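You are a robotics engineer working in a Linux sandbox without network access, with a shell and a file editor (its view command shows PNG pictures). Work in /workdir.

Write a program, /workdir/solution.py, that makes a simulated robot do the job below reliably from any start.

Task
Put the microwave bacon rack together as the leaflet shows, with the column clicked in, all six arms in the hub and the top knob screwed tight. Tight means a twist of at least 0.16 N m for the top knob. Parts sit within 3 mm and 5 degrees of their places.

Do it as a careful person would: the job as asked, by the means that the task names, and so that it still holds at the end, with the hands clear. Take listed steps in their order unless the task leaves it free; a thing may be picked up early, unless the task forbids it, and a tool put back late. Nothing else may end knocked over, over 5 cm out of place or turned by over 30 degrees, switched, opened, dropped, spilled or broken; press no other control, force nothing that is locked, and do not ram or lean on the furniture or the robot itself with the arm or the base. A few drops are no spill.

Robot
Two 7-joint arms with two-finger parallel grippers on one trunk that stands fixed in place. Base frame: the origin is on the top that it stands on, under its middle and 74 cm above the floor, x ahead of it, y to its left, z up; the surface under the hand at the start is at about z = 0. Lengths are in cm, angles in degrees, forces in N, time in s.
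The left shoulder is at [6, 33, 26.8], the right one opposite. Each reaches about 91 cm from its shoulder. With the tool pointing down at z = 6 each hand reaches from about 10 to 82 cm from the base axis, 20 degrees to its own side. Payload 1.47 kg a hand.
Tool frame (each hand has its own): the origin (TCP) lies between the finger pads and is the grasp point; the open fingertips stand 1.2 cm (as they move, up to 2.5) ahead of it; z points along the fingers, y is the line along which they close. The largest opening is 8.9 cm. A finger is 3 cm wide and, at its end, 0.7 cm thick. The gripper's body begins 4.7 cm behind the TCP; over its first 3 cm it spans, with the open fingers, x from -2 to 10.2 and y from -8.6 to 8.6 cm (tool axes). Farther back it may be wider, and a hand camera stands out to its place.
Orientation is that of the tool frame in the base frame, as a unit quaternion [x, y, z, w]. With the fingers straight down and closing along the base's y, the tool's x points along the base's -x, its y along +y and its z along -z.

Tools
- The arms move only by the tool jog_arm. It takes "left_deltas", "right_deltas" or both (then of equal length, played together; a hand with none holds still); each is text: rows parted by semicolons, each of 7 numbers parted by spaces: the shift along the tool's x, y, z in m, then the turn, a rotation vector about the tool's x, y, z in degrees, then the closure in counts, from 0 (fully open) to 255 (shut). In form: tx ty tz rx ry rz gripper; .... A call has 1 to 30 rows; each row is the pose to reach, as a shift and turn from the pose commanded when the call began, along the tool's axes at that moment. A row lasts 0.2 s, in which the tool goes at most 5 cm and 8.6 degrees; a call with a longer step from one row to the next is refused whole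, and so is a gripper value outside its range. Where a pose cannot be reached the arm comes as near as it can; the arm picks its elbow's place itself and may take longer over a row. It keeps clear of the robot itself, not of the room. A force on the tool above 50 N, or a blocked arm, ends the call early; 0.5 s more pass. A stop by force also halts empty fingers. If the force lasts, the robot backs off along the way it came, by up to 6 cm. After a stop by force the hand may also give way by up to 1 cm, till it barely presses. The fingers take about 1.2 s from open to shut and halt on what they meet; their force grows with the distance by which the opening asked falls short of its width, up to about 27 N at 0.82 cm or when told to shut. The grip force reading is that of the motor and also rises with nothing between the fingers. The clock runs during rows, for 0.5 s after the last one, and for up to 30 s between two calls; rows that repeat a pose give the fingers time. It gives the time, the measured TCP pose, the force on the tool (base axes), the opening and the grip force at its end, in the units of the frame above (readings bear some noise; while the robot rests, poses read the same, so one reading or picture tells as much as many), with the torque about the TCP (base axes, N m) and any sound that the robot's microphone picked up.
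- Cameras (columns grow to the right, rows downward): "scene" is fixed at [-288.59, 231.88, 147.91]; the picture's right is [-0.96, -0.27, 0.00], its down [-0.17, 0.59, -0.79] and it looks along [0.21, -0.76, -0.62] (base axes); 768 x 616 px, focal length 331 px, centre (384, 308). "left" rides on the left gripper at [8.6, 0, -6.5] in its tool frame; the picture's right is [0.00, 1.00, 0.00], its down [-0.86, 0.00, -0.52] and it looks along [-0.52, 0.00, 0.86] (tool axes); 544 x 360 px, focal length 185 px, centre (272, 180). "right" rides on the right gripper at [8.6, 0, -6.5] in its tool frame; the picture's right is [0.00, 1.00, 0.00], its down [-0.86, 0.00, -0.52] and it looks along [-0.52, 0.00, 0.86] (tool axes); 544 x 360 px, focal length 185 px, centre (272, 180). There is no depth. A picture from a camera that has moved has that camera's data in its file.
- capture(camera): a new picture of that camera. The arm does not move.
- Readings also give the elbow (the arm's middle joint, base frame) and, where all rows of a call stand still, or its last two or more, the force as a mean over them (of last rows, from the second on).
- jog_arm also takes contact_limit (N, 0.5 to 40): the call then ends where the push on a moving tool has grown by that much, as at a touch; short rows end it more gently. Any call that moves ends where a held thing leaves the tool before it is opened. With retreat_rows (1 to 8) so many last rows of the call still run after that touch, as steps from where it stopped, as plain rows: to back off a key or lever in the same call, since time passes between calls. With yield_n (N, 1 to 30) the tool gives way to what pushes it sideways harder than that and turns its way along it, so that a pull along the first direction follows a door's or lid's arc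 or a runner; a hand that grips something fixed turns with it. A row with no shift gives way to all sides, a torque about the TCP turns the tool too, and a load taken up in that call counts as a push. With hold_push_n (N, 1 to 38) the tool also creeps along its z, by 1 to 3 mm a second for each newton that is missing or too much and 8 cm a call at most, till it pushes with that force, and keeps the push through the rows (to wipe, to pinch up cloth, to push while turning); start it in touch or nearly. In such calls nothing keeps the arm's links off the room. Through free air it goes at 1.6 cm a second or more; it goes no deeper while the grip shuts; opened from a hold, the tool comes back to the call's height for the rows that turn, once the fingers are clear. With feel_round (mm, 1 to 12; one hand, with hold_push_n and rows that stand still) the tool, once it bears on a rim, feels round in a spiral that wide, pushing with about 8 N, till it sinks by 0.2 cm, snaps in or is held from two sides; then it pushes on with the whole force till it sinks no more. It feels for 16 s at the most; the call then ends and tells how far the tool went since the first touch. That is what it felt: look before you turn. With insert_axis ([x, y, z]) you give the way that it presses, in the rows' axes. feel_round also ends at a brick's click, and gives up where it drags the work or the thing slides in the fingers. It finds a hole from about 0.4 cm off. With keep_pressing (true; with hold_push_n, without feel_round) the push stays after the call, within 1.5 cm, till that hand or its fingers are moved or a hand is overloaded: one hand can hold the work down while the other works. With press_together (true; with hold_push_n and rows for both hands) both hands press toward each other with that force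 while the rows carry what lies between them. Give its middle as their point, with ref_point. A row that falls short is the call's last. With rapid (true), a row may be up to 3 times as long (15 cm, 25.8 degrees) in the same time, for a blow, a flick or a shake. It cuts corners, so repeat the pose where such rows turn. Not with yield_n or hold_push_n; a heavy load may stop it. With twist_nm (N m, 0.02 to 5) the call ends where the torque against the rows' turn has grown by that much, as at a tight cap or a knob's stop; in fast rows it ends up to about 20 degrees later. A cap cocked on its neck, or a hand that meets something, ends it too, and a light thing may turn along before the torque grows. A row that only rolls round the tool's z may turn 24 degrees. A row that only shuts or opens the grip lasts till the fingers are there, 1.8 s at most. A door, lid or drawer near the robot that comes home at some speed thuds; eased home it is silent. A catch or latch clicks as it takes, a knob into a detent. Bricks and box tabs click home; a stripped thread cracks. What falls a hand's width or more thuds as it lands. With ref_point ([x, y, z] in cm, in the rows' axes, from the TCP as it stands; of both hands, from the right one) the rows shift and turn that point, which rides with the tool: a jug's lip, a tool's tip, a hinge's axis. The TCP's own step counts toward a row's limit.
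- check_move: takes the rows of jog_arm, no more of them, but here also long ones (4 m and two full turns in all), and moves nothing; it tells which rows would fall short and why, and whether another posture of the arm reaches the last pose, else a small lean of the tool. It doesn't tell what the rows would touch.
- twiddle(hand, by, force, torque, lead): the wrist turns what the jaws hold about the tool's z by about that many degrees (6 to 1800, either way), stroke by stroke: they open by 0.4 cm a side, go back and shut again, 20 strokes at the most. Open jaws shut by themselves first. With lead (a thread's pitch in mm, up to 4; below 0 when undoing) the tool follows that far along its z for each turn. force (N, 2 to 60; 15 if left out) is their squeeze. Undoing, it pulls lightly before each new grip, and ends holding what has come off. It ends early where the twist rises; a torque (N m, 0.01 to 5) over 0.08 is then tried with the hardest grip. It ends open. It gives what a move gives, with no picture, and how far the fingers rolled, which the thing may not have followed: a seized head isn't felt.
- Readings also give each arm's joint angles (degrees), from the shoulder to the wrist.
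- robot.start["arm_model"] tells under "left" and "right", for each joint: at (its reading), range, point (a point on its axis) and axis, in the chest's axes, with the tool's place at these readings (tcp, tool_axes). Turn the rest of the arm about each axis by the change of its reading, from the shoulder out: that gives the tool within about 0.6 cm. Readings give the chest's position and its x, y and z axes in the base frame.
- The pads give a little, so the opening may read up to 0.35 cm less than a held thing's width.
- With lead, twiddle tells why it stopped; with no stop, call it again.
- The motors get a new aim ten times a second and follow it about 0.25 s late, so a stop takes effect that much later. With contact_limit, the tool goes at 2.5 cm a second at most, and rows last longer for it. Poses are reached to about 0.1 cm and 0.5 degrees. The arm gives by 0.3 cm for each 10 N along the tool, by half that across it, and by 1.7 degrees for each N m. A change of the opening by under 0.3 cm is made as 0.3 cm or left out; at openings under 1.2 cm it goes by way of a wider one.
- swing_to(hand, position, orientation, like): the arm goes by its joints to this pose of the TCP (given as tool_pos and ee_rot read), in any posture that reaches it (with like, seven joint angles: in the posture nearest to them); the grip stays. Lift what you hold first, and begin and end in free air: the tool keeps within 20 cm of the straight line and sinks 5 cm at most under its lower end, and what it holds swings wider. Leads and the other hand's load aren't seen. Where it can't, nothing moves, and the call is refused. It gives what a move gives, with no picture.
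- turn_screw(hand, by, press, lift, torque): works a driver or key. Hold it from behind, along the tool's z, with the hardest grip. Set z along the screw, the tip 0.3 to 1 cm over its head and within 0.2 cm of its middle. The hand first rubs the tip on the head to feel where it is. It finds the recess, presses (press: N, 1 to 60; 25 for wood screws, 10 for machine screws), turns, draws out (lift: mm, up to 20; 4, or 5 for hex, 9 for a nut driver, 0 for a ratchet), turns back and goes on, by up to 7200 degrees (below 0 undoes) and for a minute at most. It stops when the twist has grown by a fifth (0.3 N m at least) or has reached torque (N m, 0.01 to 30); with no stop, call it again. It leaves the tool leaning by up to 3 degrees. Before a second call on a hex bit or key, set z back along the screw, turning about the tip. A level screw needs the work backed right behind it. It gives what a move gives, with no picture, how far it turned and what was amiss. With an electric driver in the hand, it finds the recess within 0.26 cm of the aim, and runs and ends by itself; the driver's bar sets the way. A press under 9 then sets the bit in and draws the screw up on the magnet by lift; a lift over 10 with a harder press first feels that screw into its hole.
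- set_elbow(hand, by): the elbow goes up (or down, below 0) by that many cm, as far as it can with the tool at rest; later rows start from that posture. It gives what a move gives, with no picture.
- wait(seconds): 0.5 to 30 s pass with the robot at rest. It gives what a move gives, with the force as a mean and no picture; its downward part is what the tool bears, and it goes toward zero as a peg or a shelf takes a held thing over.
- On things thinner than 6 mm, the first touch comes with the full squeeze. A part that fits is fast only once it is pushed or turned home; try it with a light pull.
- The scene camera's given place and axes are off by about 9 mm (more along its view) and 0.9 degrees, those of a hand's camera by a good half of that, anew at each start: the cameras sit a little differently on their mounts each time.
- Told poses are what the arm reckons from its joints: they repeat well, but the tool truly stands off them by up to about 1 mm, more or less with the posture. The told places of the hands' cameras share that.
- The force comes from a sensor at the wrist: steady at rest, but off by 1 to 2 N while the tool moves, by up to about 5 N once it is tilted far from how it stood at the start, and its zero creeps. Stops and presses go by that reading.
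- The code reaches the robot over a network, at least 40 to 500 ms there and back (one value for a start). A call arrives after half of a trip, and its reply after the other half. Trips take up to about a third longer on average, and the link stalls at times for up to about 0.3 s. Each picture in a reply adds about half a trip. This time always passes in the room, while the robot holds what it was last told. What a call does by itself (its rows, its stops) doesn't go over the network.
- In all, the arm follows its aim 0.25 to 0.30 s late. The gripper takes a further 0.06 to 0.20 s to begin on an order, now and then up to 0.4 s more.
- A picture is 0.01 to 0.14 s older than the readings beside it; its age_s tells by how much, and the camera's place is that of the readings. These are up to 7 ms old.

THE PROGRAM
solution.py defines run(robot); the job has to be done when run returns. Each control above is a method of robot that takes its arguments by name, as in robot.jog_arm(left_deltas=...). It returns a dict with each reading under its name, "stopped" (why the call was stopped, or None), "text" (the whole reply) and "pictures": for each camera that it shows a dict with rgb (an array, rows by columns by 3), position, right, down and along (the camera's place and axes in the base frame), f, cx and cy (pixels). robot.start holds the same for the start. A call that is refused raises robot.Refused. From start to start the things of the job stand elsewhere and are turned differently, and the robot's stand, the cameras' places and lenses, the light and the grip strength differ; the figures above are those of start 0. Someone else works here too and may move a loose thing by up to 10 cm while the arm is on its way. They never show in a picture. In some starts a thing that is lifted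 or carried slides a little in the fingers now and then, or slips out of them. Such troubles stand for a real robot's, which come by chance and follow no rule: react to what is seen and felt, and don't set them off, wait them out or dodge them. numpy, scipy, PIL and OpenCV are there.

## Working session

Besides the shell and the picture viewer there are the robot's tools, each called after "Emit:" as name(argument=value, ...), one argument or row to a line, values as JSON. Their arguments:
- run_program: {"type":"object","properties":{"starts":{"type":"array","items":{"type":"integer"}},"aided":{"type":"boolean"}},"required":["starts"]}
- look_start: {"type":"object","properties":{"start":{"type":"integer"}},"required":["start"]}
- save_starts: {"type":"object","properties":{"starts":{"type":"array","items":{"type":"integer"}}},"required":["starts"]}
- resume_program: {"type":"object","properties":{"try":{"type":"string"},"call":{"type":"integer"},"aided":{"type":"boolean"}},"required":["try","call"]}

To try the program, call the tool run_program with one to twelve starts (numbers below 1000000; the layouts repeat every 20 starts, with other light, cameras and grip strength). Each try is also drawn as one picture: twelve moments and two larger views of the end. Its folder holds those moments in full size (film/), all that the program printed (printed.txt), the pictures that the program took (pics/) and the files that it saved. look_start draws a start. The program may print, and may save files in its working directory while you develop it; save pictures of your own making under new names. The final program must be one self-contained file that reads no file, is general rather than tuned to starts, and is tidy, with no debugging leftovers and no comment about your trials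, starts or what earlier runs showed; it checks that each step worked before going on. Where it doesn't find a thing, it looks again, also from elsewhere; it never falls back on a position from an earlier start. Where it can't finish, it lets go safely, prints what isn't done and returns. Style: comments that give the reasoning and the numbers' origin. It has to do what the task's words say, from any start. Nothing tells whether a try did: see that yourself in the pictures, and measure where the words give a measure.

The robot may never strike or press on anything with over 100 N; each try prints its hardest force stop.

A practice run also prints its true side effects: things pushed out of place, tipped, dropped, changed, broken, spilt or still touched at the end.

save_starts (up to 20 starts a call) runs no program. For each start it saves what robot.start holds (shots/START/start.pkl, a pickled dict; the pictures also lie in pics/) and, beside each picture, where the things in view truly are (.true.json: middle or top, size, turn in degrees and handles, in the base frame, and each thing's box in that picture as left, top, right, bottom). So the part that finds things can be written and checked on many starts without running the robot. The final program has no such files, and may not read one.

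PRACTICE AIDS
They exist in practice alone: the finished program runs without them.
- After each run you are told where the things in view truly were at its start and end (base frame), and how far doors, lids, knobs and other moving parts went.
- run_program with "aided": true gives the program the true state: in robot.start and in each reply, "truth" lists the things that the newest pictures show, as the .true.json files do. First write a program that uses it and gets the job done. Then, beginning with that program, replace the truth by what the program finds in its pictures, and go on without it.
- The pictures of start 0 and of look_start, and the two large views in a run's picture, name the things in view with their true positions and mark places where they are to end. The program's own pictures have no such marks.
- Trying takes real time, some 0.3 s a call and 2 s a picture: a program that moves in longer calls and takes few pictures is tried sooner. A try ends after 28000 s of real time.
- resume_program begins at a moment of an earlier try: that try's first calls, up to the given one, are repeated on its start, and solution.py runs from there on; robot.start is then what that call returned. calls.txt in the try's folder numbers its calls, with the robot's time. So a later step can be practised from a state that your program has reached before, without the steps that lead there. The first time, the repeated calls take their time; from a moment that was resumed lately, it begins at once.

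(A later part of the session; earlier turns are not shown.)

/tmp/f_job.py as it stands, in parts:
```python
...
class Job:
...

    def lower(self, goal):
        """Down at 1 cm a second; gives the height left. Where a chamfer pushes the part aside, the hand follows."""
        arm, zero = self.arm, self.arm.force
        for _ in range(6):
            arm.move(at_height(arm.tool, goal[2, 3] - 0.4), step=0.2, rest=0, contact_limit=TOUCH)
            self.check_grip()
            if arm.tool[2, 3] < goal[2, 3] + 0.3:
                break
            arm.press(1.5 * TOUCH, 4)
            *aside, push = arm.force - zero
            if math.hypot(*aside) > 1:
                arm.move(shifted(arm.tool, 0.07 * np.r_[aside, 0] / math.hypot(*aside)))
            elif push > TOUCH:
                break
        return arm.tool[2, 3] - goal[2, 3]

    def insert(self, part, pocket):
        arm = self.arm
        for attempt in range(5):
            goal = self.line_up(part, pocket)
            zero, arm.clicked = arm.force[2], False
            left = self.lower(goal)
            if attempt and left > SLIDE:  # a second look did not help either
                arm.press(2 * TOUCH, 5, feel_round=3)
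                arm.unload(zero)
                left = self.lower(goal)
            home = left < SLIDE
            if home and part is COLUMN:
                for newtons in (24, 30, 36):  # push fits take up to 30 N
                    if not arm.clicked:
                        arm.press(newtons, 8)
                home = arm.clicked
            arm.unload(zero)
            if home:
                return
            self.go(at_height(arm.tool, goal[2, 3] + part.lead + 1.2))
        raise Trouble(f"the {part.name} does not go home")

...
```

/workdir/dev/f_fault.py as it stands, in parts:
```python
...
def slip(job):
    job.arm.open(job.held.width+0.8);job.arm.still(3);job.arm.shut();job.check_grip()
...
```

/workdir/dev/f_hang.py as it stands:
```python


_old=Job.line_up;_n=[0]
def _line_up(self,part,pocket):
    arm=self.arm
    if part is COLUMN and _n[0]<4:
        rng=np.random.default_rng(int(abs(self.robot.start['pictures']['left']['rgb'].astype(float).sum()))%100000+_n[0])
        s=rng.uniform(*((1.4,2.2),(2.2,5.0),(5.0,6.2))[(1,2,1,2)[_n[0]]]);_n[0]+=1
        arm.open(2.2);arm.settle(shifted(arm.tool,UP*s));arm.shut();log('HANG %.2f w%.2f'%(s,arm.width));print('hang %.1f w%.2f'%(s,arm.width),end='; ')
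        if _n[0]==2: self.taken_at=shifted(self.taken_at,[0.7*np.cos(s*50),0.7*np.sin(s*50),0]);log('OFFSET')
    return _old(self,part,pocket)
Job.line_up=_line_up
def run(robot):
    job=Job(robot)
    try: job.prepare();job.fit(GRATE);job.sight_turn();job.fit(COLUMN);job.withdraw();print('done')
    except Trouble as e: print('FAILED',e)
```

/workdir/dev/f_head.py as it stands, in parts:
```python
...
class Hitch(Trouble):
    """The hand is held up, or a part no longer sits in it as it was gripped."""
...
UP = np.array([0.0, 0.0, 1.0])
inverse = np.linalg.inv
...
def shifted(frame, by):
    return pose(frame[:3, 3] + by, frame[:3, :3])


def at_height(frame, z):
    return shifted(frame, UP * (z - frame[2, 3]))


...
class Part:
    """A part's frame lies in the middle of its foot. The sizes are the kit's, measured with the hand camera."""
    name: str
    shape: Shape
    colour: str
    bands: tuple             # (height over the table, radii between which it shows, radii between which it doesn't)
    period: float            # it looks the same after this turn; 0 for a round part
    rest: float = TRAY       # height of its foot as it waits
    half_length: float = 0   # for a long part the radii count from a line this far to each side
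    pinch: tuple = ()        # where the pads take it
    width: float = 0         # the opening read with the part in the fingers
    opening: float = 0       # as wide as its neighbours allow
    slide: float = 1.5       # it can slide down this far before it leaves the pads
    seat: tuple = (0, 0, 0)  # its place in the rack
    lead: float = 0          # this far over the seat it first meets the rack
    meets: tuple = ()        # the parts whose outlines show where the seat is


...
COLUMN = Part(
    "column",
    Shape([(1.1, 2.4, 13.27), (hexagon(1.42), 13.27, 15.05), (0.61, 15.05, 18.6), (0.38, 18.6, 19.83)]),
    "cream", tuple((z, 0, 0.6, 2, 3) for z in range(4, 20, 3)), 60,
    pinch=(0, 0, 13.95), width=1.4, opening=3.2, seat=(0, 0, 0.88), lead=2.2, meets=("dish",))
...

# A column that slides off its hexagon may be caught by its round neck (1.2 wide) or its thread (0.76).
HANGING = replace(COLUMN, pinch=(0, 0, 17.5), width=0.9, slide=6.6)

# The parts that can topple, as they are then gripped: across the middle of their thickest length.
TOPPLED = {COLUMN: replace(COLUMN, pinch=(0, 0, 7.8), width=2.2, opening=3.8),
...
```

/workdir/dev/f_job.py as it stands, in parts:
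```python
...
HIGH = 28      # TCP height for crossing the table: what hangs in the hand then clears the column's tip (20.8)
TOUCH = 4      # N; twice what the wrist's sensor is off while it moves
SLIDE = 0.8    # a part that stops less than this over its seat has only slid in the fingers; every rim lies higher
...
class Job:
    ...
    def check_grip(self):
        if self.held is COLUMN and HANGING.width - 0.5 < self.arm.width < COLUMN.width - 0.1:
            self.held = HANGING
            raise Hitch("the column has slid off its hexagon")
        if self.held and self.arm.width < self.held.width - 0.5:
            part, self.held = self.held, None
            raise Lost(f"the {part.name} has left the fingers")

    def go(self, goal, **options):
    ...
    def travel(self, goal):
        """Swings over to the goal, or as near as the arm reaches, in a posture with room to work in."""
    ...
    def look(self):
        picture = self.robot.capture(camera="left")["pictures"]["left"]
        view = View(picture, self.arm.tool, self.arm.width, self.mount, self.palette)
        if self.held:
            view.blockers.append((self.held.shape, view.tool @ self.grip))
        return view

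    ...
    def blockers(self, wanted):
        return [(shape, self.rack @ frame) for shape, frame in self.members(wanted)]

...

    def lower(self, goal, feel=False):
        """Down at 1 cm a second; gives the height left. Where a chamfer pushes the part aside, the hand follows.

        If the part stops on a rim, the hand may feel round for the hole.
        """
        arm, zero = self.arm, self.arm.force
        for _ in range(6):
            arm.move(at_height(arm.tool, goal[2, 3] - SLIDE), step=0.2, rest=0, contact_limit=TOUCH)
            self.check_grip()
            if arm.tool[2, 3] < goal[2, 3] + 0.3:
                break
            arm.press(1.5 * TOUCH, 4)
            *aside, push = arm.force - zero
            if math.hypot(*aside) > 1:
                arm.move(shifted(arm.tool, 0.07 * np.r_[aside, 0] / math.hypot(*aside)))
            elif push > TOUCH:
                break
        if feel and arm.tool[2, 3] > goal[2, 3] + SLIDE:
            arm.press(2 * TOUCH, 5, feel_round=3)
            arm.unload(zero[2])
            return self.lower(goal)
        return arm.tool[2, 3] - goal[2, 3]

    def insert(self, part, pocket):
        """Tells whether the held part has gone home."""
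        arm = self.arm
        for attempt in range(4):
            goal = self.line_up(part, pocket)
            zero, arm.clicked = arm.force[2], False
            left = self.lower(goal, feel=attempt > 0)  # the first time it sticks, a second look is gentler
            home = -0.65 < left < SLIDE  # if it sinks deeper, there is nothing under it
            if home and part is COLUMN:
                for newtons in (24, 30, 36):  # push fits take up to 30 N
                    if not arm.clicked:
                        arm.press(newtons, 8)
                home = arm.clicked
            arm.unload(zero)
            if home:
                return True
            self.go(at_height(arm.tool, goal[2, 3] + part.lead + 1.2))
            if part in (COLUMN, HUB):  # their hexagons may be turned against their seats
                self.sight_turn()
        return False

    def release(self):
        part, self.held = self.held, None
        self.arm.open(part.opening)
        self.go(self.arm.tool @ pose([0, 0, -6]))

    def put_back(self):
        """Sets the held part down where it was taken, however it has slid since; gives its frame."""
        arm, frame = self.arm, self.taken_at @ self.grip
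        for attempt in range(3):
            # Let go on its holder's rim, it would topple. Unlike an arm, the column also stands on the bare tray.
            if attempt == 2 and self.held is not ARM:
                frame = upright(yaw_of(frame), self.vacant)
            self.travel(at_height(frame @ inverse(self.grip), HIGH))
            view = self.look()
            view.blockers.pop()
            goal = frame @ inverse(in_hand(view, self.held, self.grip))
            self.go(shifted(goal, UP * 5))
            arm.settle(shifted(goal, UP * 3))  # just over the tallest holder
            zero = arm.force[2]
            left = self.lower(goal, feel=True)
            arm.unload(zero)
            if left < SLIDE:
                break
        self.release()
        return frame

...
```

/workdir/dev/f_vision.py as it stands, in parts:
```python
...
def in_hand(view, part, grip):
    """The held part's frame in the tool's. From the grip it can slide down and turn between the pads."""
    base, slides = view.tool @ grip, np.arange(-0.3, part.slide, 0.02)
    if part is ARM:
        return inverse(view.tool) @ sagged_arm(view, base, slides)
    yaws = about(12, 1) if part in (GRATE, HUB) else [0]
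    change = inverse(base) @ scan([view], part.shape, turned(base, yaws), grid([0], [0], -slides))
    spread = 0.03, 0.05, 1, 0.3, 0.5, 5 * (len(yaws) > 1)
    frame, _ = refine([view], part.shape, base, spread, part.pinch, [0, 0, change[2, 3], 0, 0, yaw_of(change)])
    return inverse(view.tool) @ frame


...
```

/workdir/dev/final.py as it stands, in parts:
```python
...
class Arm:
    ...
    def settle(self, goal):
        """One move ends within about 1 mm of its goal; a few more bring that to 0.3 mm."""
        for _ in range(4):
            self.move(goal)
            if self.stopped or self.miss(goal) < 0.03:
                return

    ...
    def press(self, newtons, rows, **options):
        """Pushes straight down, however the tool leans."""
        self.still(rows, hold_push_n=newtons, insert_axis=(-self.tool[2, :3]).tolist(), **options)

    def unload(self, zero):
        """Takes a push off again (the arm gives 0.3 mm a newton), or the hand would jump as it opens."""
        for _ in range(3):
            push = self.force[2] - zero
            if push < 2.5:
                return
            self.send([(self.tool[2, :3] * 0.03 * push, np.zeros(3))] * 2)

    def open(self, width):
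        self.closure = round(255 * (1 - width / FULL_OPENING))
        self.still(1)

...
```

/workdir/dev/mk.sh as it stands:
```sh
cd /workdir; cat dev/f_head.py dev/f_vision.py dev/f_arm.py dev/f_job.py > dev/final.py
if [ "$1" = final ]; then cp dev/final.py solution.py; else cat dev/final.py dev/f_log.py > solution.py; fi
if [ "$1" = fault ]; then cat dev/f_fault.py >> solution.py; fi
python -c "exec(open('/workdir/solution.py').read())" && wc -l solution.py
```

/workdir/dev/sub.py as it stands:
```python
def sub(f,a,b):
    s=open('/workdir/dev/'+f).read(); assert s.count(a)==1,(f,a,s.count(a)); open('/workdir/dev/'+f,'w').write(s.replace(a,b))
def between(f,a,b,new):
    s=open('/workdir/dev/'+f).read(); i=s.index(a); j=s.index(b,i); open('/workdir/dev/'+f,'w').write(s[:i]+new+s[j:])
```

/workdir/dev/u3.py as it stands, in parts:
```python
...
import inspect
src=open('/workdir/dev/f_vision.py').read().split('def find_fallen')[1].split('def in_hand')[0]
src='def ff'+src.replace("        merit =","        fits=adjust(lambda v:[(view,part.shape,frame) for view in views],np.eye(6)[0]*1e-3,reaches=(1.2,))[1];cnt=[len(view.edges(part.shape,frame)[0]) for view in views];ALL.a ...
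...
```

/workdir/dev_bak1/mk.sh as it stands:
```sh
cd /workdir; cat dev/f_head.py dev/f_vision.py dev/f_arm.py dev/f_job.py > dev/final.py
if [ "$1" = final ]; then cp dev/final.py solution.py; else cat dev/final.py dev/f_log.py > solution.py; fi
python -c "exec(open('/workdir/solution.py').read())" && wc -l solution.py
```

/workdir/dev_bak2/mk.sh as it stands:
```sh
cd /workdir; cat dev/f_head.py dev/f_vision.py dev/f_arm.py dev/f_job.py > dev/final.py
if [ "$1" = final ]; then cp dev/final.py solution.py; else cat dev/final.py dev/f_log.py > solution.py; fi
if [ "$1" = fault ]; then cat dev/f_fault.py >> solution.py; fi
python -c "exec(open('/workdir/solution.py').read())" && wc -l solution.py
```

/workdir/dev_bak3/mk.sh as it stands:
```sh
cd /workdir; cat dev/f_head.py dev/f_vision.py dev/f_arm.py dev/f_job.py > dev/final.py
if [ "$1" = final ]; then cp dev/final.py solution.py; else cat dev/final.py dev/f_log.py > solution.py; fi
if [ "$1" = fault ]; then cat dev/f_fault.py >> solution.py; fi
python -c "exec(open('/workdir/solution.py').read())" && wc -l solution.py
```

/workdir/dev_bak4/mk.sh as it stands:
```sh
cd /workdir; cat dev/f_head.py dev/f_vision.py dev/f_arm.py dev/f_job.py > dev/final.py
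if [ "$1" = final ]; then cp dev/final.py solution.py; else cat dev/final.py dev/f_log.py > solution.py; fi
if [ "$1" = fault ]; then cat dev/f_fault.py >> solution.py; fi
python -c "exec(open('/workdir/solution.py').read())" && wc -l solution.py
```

```bash
cd /workdir && python - <<'E'
exec(open('dev/sub.py').read())
sub('f_head.py','''    slide: float = 1.5       # it can slide down this far before it leaves the pads
''','''    slip: tuple = (-0.3, 1.5)  # how far it can have slid down while the pads still hold it there
''')
between('f_head.py','# A column that slides off its hexagon','# The parts that can topple,','''# A column that slides off its hexagon may be caught by its round neck or by its thread.
HANGING = (replace(COLUMN, pinch=(0, 0, 17), width=1.2, slip=(1.2, 5.2)),
           replace(COLUMN, pinch=(0, 0, 19), width=0.76, slip=(4.8, 6.6)))

''')
sub('f_vision.py','np.arange(-0.3, part.slide, 0.02)','np.arange(*part.slip, 0.02)')
between('f_job.py','        if self.held is COLUMN and HANGING.width','        if self.held and self.arm.width <','''        for hanging in HANGING:
            if self.held is COLUMN and abs(self.arm.width - hanging.width) < 0.1:
                self.held = hanging
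                raise Hitch("the column has slid off its hexagon")
''')
between('f_job.py','            self.travel(at_height(frame @ inverse(self.grip), HIGH))','        self.release()\n        return frame','''            unslid = frame @ inverse(self.grip)
            self.travel(at_height(unslid, HIGH))
            view = self.look()
            view.blockers.pop()
            goal = frame @ inverse(in_hand(view, self.held, self.grip))
            self.go(shifted(goal, UP * 5))
            arm.settle(shifted(goal, UP * 3.5))  # over the tallest holder
            zero = arm.force[2]
            self.lower(unslid)  # till it touches, even if the picture has overstated the slide
            arm.unload(zero)
            if arm.tool[2, 3] < goal[2, 3] + 1.2:  # half the height of the column's holder
                break
''')
sub('f_job.py','''    def lower(self, goal, feel=False):
        """Down at 1 cm a second; gives the height left. Where a chamfer pushes the part aside, the hand follows.

        If the part stops on a rim, the hand may feel round for the hole.
        """
''','''    def lower(self, goal):
        """Down at 1 cm a second; gives the height left. Where a chamfer pushes the part aside, the hand follows."""
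''')
sub('f_job.py','''        if feel and arm.tool[2, 3] > goal[2, 3] + SLIDE:
            arm.press(2 * TOUCH, 5, feel_round=3)
            arm.unload(zero[2])
            return self.lower(goal)
''','')
sub('f_job.py','''            left = self.lower(goal, feel=attempt > 0)  # the first time it sticks, a second look is gentler
''','''            left = self.lower(goal)
            if attempt and left > SLIDE:  # a second look did not help either
                arm.press(2 * TOUCH, 5, feel_round=3)
                arm.unload(zero)
                left = self.lower(goal)
''')
E
sed -n '/^class Part/,/^RIM/p' dev/f_head.py; diff dev_bak4/f_job.py dev/f_job.py
```

```text
class Part:
    """A part's frame lies in the middle of its foot. The sizes are the kit's, measured with the hand camera."""
    name: str
    shape: Shape
    colour: str
    bands: tuple             # (height over the table, radii between which it shows, radii between which it doesn't)
    period: float            # it looks the same after this turn; 0 for a round part
    rest: float = TRAY       # height of its foot as it waits
    half_length: float = 0   # for a long part the radii count from a line this far to each side
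    pinch: tuple = ()        # where the pads take it
    width: float = 0         # the opening read with the part in the fingers
    opening: float = 0       # as wide as its neighbours allow
    slip: tuple = (-0.3, 1.5)  # how far it can have slid down while the pads still hold it there
    seat: tuple = (0, 0, 0)  # its place in the rack
    lead: float = 0          # this far over the seat it first meets the rack
    meets: tuple = ()        # the parts whose outlines show where the seat is


RIM = Shape([], [(9.435, 2.87)])
26a27,30
>         for hanging in HANGING:
>             if self.held is COLUMN and abs(self.arm.width - hanging.width) < 0.1:
>                 self.held = hanging
>                 raise Hitch("the column has slid off its hexagon")
32,34c36,42
<         self.arm.move(goal, **options)
<         if self.arm.stopped:
<             self.arm.still(3)  # if a part has dropped out, the fingers need a moment to show it
---
>         arm = self.arm
>         arm.move(goal, **options)
>         if arm.stopped:
>             arm.still(3)  # if a part has dropped out, the fingers need a moment to show it
>         short = arm.miss(goal)
>         if short > 1:
>             arm.unload(0)  # it must not go on pressing on what holds it up
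36,37c44,45
<         if self.arm.miss(goal) > 1:
<             raise Trouble(f"the hand stopped {self.arm.miss(goal):.1f} cm short of {goal[:3, 3].round(1)}")
---
>         if short > 1:
>             raise Hitch(f"the hand stopped {short:.1f} cm short of {goal[:3, 3].round(1)}")
81c89,92
<         raise Trouble(f"no {part.name} is to be seen standing on the table")
---
>         frame = self.recover(part, (tried[-1] if tried else self.rack)[:3, 3]) if part in TOPPLED else None
>         if frame is None:
>             raise Trouble(f"no {part.name} is to be seen standing on the table")
>         return [frame]
332,334c343,360
<         self.travel(at_height(self.taken_at, HIGH))
<         self.go(shifted(self.taken_at, UP * 4))
<         self.lower(self.taken_at)
---
>         """Sets the held part down where it was taken, however it has slid since; gives its frame."""
>         arm, frame = self.arm, self.taken_at @ self.grip
>         for attempt in range(3):
>             # Let go on its holder's rim, it would topple. Unlike an arm, the column also stands on the bare tray.
>             if attempt == 2 and self.held is not ARM:
>                 frame = upright(yaw_of(frame), self.vacant)
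>             unslid = frame @ inverse(self.grip)
>             self.travel(at_height(unslid, HIGH))
>             view = self.look()
>             view.blockers.pop()
>             goal = frame @ inverse(in_hand(view, self.held, self.grip))
>             self.go(shifted(goal, UP * 5))
>             arm.settle(shifted(goal, UP * 3.5))  # over the tallest holder
>             zero = arm.force[2]
>             self.lower(unslid)  # till it touches, even if the picture has overstated the slide
>             arm.unload(zero)
>             if arm.tool[2, 3] < goal[2, 3] + 1.2:  # half the height of the column's holder
>                 break
335a362
>         return frame
442a470,471
>             if part is GRATE and self.vacant is None:
>                 self.vacant = frame[:3, 3]
449,451c478,482
<                 dropped_at = None
<                 if not self.insert(part, pocket):
<                     self.put_back()  # it may sit badly in the fingers, so it is taken anew
---
>                 dropped_at, home = None, False
>                 with suppress(Hitch):
>                     home = self.insert(part, pocket)
>                 if not home:
>                     frame = self.put_back()  # it may sit badly in the fingers, so it is taken anew
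463,464d493
<                 if part is GRATE:
<                     self.vacant = self.taken_at[:3, 3]
```

```bash
cd /workdir && python - <<'E'
exec(open('dev/sub.py').read())
sub('f_head.py','''    slip: tuple = (-0.3, 1.5)  # how far it can have slid down while the pads still hold it there
''','''    slip: tuple = (0, 1.5)   # the least and the most that it can have slid down in this grip
''')
sub('f_head.py','slip=(1.2, 5.2)','slip=(1.5, 5.2)')
sub('f_head.py','slip=(4.8, 6.6)','slip=(5, 6.6)')
sub('f_vision.py','np.arange(*part.slip, 0.02)','np.arange(part.slip[0] - 0.3, part.slip[1], 0.02)')
s=open('dev/f_hang.py').read().replace('_n[0]<4','_n[0]<3').replace('(1,2,1,2)','(1,2,0)')
open('dev/f_hang.py','w').write(s)
E
sh dev/mk.sh; cat dev/f_hang.py >> solution.py
```

```text
1534 solution.py
```

Emit:
run_program(
  starts=[423,427,428,429],
  aided=true,
)

```text
start 423: the program ran to its end; ended at 459 s after 297 calls; force stops 0; side effects: none; picture: runs/057_start423/film.png
truly, at the start (base frame, cm): drip dish middle [31.5, 20.4, 1.5], turned -82.0 degrees; round grate middle [30.5, 53.4, 1.6], turned -91.0 degrees; rack hub middle [24.7, 39.5, 2.2], turned -91.0 degrees; rack arm middle [38.2, -17.7, 2.1], turned -82.0 degrees; rack arm middle [34.2, -18.3, 2.1], turned -82.0 degrees; rack arm middle [30.3, -18.9, 2.1], turned -82.0 degrees; rack arm middle [26.3, -19.5, 2.1], turned -82.0 degrees; splatter shield middle [26.2, -5.0, 2.5], turned -82.0 degrees; rack column middle [35.2, 38.7, 10.4], turned -91.0 degrees; bacon rack leaflet middle [54.9, 23.5, 13.3], turned -87.0 degrees; second bacon rack tray middle [26.9, -9.6, 1.0], turned -82.0 degrees
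truly, at the end (base frame, cm): drip dish middle [31.5, 20.4, 1.5], turned -82.0 degrees; round grate middle [31.5, 20.4, 2.0], turned -142.0 degrees; rack hub middle [24.8, 39.5, 2.2], turned -91.0 degrees; splatter shield middle [26.2, -5.0, 2.5], turned -82.0 degrees; rack column middle [31.5, 20.4, 10.8], turned 158.0 degrees; top knob middle [17.7, 46.4, 1.9], turned -91.0 degrees; bacon rack leaflet middle [54.9, 23.5, 13.3], turned -87.0 degrees; first bacon rack tray middle [26.8, 48.3, 1.3], turned -91.0 degrees; second bacon rack tray middle [26.9, -9.6, 1.0], turned -82.0 degrees
hang 4.8 w1.20; hang 5.8 w0.76; hang 1.8 w1.20; done

start 427: the program ran to its end; ended at 288 s after 220 calls; force stops 0; side effects: none; picture: runs/057_start427/film.png
truly, at the start (base frame, cm): drip dish middle [36.2, 22.7, 1.5], turned -176.0 degrees; round grate middle [34.6, 56.1, 1.6], turned -83.0 degrees; rack hub middle [30.7, 41.6, 2.1], turned -83.0 degrees; rack arm middle [40.2, -18.0, 2.1], turned -103.0 degrees; rack arm middle [36.3, -17.2, 2.1], turned -103.0 degrees; rack arm middle [32.4, -16.3, 2.1], turned -103.0 degrees; rack arm middle [28.5, -15.4, 2.1], turned -103.0 degrees; rack arm middle [24.6, -14.5, 2.1], turned -103.0 degrees; rack arm middle [20.7, -13.6, 2.1], turned -103.0 degrees; splatter shield middle [33.7, -1.9, 2.5], turned -103.0 degrees; rack column middle [41.2, 42.1, 10.4], turned -83.0 degrees; bacon rack leaflet middle [59.9, 24.9, 13.3], turned -90.0 degrees; second bacon rack tray middle [32.6, -6.4, 1.0], turned -103.0 degrees; first bacon rack tray middle [31.6, 50.5, 1.3], turned -83.0 degrees
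truly, at the end (base frame, cm): drip dish middle [36.2, 22.7, 1.5], turned -176.0 degrees; round grate middle [36.3, 22.7, 2.0], turned -146.0 degrees; rack hub middle [30.7, 41.6, 2.1], turned -83.0 degrees; rack arm middle [28.5, -15.4, 2.1], turned -103.0 degrees; rack arm middle [24.6, -14.5, 2.1], turned -103.0 degrees; rack arm middle [20.7, -13.6, 2.1], turned -103.0 degrees; splatter shield middle [33.7, -1.9, 2.5], turned -103.0 degrees; rack column middle [36.2, 22.7, 10.8], turned -175.0 degrees; top knob middle [22.7, 47.4, 1.8], turned -83.0 degrees; bacon rack leaflet middle [59.9, 24.9, 13.3], turned -90.0 degrees; first bacon rack tray middle [31.6, 50.5, 1.3], turned -83.0 degrees; second bacon rack tray middle [32.6, -6.4, 1.0], turned -103.0 degrees
hang 4.5 w1.20; hang 5.8 w0.75; hang 2.0 w1.20; done

start 428: the program ran to its end; ended at 274 s after 215 calls; force stops 0; side effects: none; picture: runs/057_start428/film.png
truly, at the start (base frame, cm): drip dish middle [30.0, 22.7, 1.5], turned -90.0 degrees; round grate middle [31.1, 53.7, 1.7], turned -90.0 degrees; rack hub middle [25.5, 39.7, 2.2], turned -90.0 degrees; rack arm middle [38.7, -20.4, 2.1], turned -82.0 degrees; rack arm middle [34.7, -20.9, 2.1], turned -82.0 degrees; rack arm middle [30.8, -21.4, 2.1], turned -82.0 degrees; rack arm middle [26.8, -22.0, 2.1], turned -82.0 degrees; splatter shield middle [26.9, -7.5, 2.5], turned -82.0 degrees; rack column middle [36.0, 39.0, 10.4], turned -90.0 degrees; bacon rack leaflet middle [56.0, 23.2, 13.3], turned -92.0 degrees; second bacon rack tray middle [27.5, -12.1, 1.0], turned -82.0 degrees; first bacon rack tray middle [27.5, 48.5, 1.3], turned -90.0 degrees
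truly, at the end (base frame, cm): drip dish middle [30.0, 22.7, 1.5], turned -90.0 degrees; round grate middle [30.0, 22.7, 2.0], turned -150.0 degrees; rack hub middle [25.6, 39.7, 2.2], turned -90.0 degrees; rack arm middle [26.8, -22.0, 2.1], turned -82.0 degrees; rack arm middle [22.8, -22.5, 2.1], turned -82.0 degrees; rack arm middle [18.9, -23.0, 2.1], turned -82.0 degrees; splatter shield middle [26.9, -7.5, 2.5], turned -82.0 degrees; rack column middle [30.0, 22.7, 10.8], turned -149.0 degrees; top knob middle [18.3, 46.5, 1.8], turned -90.0 degrees; bacon rack leaflet middle [56.0, 23.2, 13.3], turned -92.0 degrees; first bacon rack tray middle [27.5, 48.5, 1.3], turned -90.0 degrees
hang 3.0 w1.20; hang 6.1 w0.75; hang 2.1 w1.20; done

start 429: the program ran to its end; ended at 306 s after 217 calls; force stops 0; side effects: none; picture: runs/057_start429/film.png
truly, at the start (base frame, cm): drip dish middle [28.2, 19.2, 1.5], turned 0.0 degrees; round grate middle [30.3, 51.9, 1.6], turned -91.0 degrees; rack hub middle [24.5, 38.0, 2.2], turned -91.0 degrees; rack arm middle [38.2, -20.9, 2.1], turned -94.0 degrees; rack arm middle [34.2, -20.7, 2.1], turned -94.0 degrees; rack arm middle [30.2, -20.4, 2.1], turned -94.0 degrees; rack arm middle [26.2, -20.2, 2.1], turned -94.0 degrees; rack arm middle [22.2, -19.9, 2.1], turned -94.0 degrees; rack arm middle [18.2, -19.7, 2.1], turned -94.0 degrees; splatter shield middle [29.1, -6.0, 2.5], turned -94.0 degrees; rack column middle [34.9, 37.1, 10.4], turned -91.0 degrees; bacon rack leaflet middle [55.3, 22.1, 13.3], turned -86.0 degrees; second bacon rack tray middle [28.8, -10.6, 1.0], turned -94.0 degrees
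truly, at the end (base frame, cm): drip dish middle [28.2, 19.2, 1.5], turned 0.0 degrees; round grate middle [28.3, 19.2, 2.0], turned -150.0 degrees; rack hub middle [24.5, 38.0, 2.2], turned -91.0 degrees; rack arm middle [18.2, -19.7, 2.1], turned -94.0 degrees; splatter shield middle [29.1, -6.0, 2.5], turned -94.0 degrees; rack column middle [28.2, 19.2, 10.8], turned 179.0 degrees; top knob middle [17.4, 45.0, 1.8], turned -91.0 degrees; bacon rack leaflet middle [55.3, 22.1, 13.3], turned -86.0 degrees; first bacon rack tray middle [26.6, 46.8, 1.3], turned -91.0 degrees; second bacon rack tray middle [28.8, -10.6, 1.0], turned -94.0 degrees
hang 2.9 w1.21; hang 5.7 w0.77; hang 1.7 w1.21; done
```

```bash
cd /workdir && for s in 423 427 428 429; do echo == $s; sed -n '/>fit (column/,$p' runs/057_start$s/log.txt | grep -E "HANG|OFFSET|in_hand|^ *lower|^ put_back|!|heard" | grep -v Hitch | sed -E 's/in_hand \(column <[^>]*>\)//' | cut -c1-125; done | head -90
```

```text
== 423
HANG 4.75 w1.20
    -> <0.12 0.06 20.63 y-150.0 t0.5> 
  lower (<35.19 38.64 16.30 y177.8 t0.2>)  -> 6.86 <35.29 38.65 23.16 y177.8 t0.5> F[0.  0.5 4.9] T0.01 w1.20 
    -> <0.13 0.06 20.66 y-150.0 t0.5> 
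  lower (<35.19 38.64 16.30 y177.8 t0.2>)  -> 4.85 <35.38 38.61 21.15 y177.8 t0.5> F[-0.7  0.2  5.3] T0.00 w1.20 
 put_back ()  -> <35.21 38.67 0.45 y-32.2 t0.0> <35.21 38.64 27.21 y177.8 t0.2> F[-0.8  0.5 -0.3] T0.00 w3.16 
HANG 5.78 w0.76
OFFSET
    -> <0.30 -0.05 21.64 y-150.0 t0.9> 
  lower (<35.89 38.61 16.34 y173.8 t0.3>)  -> 7.91 <35.98 38.65 24.25 y173.8 t0.4> F[-0.5  0.4  4.9] T0.00 w0.76 
    -> <0.28 -0.03 21.64 y-150.0 t0.9> 
  lower (<35.89 38.61 16.34 y173.8 t0.3>)  -> 7.88 <36.04 38.61 24.22 y173.8 t1.0> F[-0.7  0.1  4.9] T0.00 w0.76 
    -> <-0.19 -0.03 21.93 y-150.0 t0.4> 
  lower (<30.52 53.41 16.34 y173.8 t0.3>)  -> 5.81 <30.60 53.54 22.15 y173.8 t0.3> F[-0.7  0.4  5.8] T0.00 w0.76 
 put_back ()  -> <30.49 53.48 0.45 y-36.2 t0.0> <30.55 53.51 28.13 y173.8 t0.4> F[-0.7  0.5 -0.3] T0.01 w3.23 
HANG 1.77 w1.20
    -> <0.11 0.02 17.71 y-90.0 t0.3> 
  lower (<30.59 53.15 16.34 y-124.2 t0.4>)  -> 1.66 <30.66 53.25 18.00 y-124.2 t0.6> F[-0.6  0.4  5.3] T0.01 w1.20 
 put_back ()  -> <30.58 53.16 0.45 y-34.2 t0.0> <30.62 53.24 24.07 y-124.1 t0.6> F[-0.4  0.9 -0.2] T0.00 w3.16 
    -> <-0.33 -0.17 16.34 y-90.0 t0.5> 
    -> <-0.39 -0.21 16.37 y-90.0 t0.6> 
 lower (<31.73 20.09 17.25 y128.9 t0.6>)  -> 1.67 <31.68 20.06 18.92 y128.6 t0.7> F[-1.2  1.4  6.3] T-0.01 w1.40 
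    -> <-0.31 -0.14 16.60 y-90.0 t0.4> 
    -> <-0.36 -0.17 16.61 y-90.0 t0.5> 
 lower (<31.69 20.10 17.49 y128.9 t0.5>)  -> 1.71 <31.72 20.13 19.20 y129.0 t0.8> F[-0.6  0.6  5.5] T0.00 w1.40 
 lower (<31.69 20.10 17.49 y128.9 t0.5>)  -> 1.37 <31.95 20.15 18.86 y128.8 t0.7> F[-0.5  1.3  5.9] T-0.01 w1.40 
    -> <-0.28 0.03 16.42 y-90.0 t0.4> 
    -> <-0.25 0.06 16.38 y-90.0 t0.5> 
 lower (<31.73 20.08 17.26 y128.6 t0.5>)  -> -0.30 <31.74 20.13 16.96 y128.6 t0.9> F[0.2 0.6 0.7] T0.01 w1.40 STOP
   TEXT heard: snap
== 427
HANG 4.51 w1.20
    -> <0.20 -0.04 20.27 y-150.0 t0.3> 
  lower (<41.18 42.08 16.29 y-171.4 t0.1>)  -> 4.53 <41.32 42.12 20.82 y-171.3 t0.5> F[-0.4 -0.4  5.3] T0.00 w1.20 
 put_back ()  -> <41.31 42.09 0.45 y-21.4 t0.0> <41.23 42.14 26.90 y-171.3 t0.5> F[-0.2 -0.4  0.1] T0.00 w3.17 
HANG 5.84 w0.75
OFFSET
    -> <0.09 -0.16 21.61 y-150.0 t0.6> 
  lower (<40.52 42.32 16.39 y-176.1 t0.0>)  -> 7.90 <40.51 42.24 24.29 y-176.1 t0.5> F[-0.2 -0.3  5.1] T-0.01 w0.75 
    -> <-0.01 -0.20 21.60 y-150.0 t0.6> 
  lower (<40.52 42.32 16.39 y-176.1 t0.0>)  -> 7.87 <40.59 42.33 24.26 y-176.1 t0.5> F[-0.2 -0.6  5.1] T-0.01 w0.75 
    -> <-0.21 -0.14 21.67 y-150.0 t0.7> 
  lower (<34.56 56.24 16.39 y-176.1 t0.0>)  -> 5.77 <34.62 56.26 22.16 y-176.2 t0.7> F[-0.1 -0.4  5.2] T0.00 w0.75 
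 put_back ()  -> <34.56 56.22 0.45 y-26.1 t0.0> <34.52 56.21 28.13 y-176.1 t0.5> F[-0.1 -0.4  0. ] T0.00 w3.25 
HANG 1.95 w1.20
    -> <0.05 -0.10 17.66 y-90.0 t0.4> 
  lower (<34.52 56.40 16.34 y-111.6 t0.5>)  -> 1.86 <34.58 56.51 18.20 y-111.3 t0.2> F[-0.9 -0.8  5.7] T0.00 w1.20 
 put_back ()  -> <34.57 56.46 0.45 y-21.6 t0.0> <34.41 56.44 24.22 y-111.3 t0.4> F[-0.1 -0.3  0. ] T-0.01 w3.17 
    -> <-0.08 0.06 15.81 y-90.0 t0.3> 
    -> <-0.06 0.07 15.81 y-90.0 t0.3> 
 lower (<36.26 22.68 16.69 y153.9 t0.3>)  -> 0.18 <36.38 22.58 16.87 y154.2 t0.4> F[-0.2 -0.1  0.3] T0.00 w1.40 STOP
   TEXT heard: snap
== 428
HANG 3.03 w1.20
    -> <0.29 -0.06 18.91 y-150.0 t0.9> 
  lower (<35.99 38.99 16.28 y176.2 t0.3>)  -> 3.04 <36.06 38.98 19.32 y176.2 t0.8> F[-0.7  0.   5.6] T-0.01 w1.20 
 put_back ()  -> <35.97 38.99 0.45 y-33.8 t0.0> <36.08 38.96 25.33 y176.2 t0.8> F[-0.2  0.2 -0.3] T-0.01 w3.15 
HANG 6.11 w0.75
OFFSET
    -> <0.27 0.11 21.91 y-150.0 t0.7> 
  lower (<35.42 38.46 16.32 y179.8 t0.4>)  -> 8.18 <35.53 38.49 24.50 y179.8 t0.5> F[-0.5  0.2  5.3] T-0.01 w0.75 
    -> <0.26 0.08 21.91 y-150.0 t0.6> 
  lower (<35.42 38.46 16.32 y179.8 t0.4>)  -> 8.19 <35.49 38.49 24.51 y179.8 t0.5> F[-0.5 -0.2  5.2] T0.00 w0.75 
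    -> <0.13 0.03 21.95 y-150.0 t0.2> 
  lower (<31.01 53.72 16.32 y179.8 t0.4>)  -> 6.09 <31.02 53.79 22.41 y179.5 t0.4> F[-0.3 -0.1  5.7] T0.00 w0.75 
 put_back ()  -> <31.07 53.75 0.45 y-30.2 t0.0> <30.94 53.73 28.40 y179.7 t0.5> F[-0.3 -0.1 -0.1] T0.00 w3.24 
HANG 2.14 w1.20
    -> <0.13 0.01 17.93 y-90.0 t0.4> 
  lower (<30.91 53.69 16.28 y-120.1 t0.1>)  -> 2.18 <30.99 53.76 18.46 y-120.1 t0.5> F[ 0.  -0.2  5.2] T0.01 w1.20 
 put_back ()  -> <30.90 53.70 0.45 y-30.1 t0.0> <30.94 53.76 24.49 y-120.1 t0.7> F[-0.2 -0.2  0. ] T0.00 w3.15 
    -> <0.01 0.00 15.84 y-90.0 t0.2> 
    -> <0.02 0.01 15.85 y-90.0 t0.2> 
 lower (<29.98 22.75 16.73 y-179.6 t0.2>)  -> 0.11 <29.93 22.76 16.84 y-179.7 t0.1> F[-0.4 -0.3  0.5] T0.01 w1.41 STOP
   TEXT heard: snap
== 429
HANG 2.92 w1.21
    -> <0.09 -0.00 18.67 y150.0 t0.3> 
  lower (<34.95 37.14 16.29 y178.1 t0.2>)  -> 2.84 <35.06 37.22 19.13 y178.1 t0.4> F[-0.9 -0.4  5.7] T0.00 w1.21 
 put_back ()  -> <34.96 37.15 0.45 y28.1 t0.0> <34.99 37.20 25.13 y178.1 t0.3> F[-0.4 -0.2 -0.2] T0.00 w3.17 
HANG 5.70 w0.77
OFFSET
    -> <0.18 -0.08 21.53 y150.0 t0.6> 
  lower (<34.51 37.68 16.30 y176.8 t0.1>)  -> 7.79 <34.60 37.65 24.09 y176.8 t0.6> F[-0.4  0.1  5.5] T0.00 w0.77 
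    -> <0.15 -0.12 21.53 y150.0 t0.6> 
  lower (<34.51 37.68 16.30 y176.8 t0.1>)  -> 7.78 <34.56 37.69 24.08 y176.8 t0.6> F[-0.6 -0.3  5.5] T-0.01 w0.77 
    -> <0.19 -0.10 21.54 y150.0 t0.7> 
  lower (<30.30 51.97 16.30 y176.8 t0.1>)  -> 5.69 <30.38 52.10 21.99 y177.1 t0.5> F[-0.4 -0.5  5.9] T0.00 w0.77 
 put_back ()  -> <30.26 51.99 0.45 y26.8 t0.0> <30.36 52.04 27.95 y177.3 t0.5> F[-0.3 -0.3  0.2] T0.00 w3.23 
HANG 1.67 w1.21
```

```bash
cd /workdir && sh dev/mk.sh final && awk 'length>120' solution.py; md5sum solution.py; python -m pyflakes solution.py 2>/dev/null; python -c "import ast;ast.parse(open('solution.py').read())"; grep -n "open(\|pickle\|log(" solution.py | grep -v "arm.open\|self.open\|def open\|np.log"; rm -rf dev_bak4; cp -r dev dev_bak4
```

```text
1452 solution.py
14390fd0c2ae7afee114fea813038a77  solution.py
```

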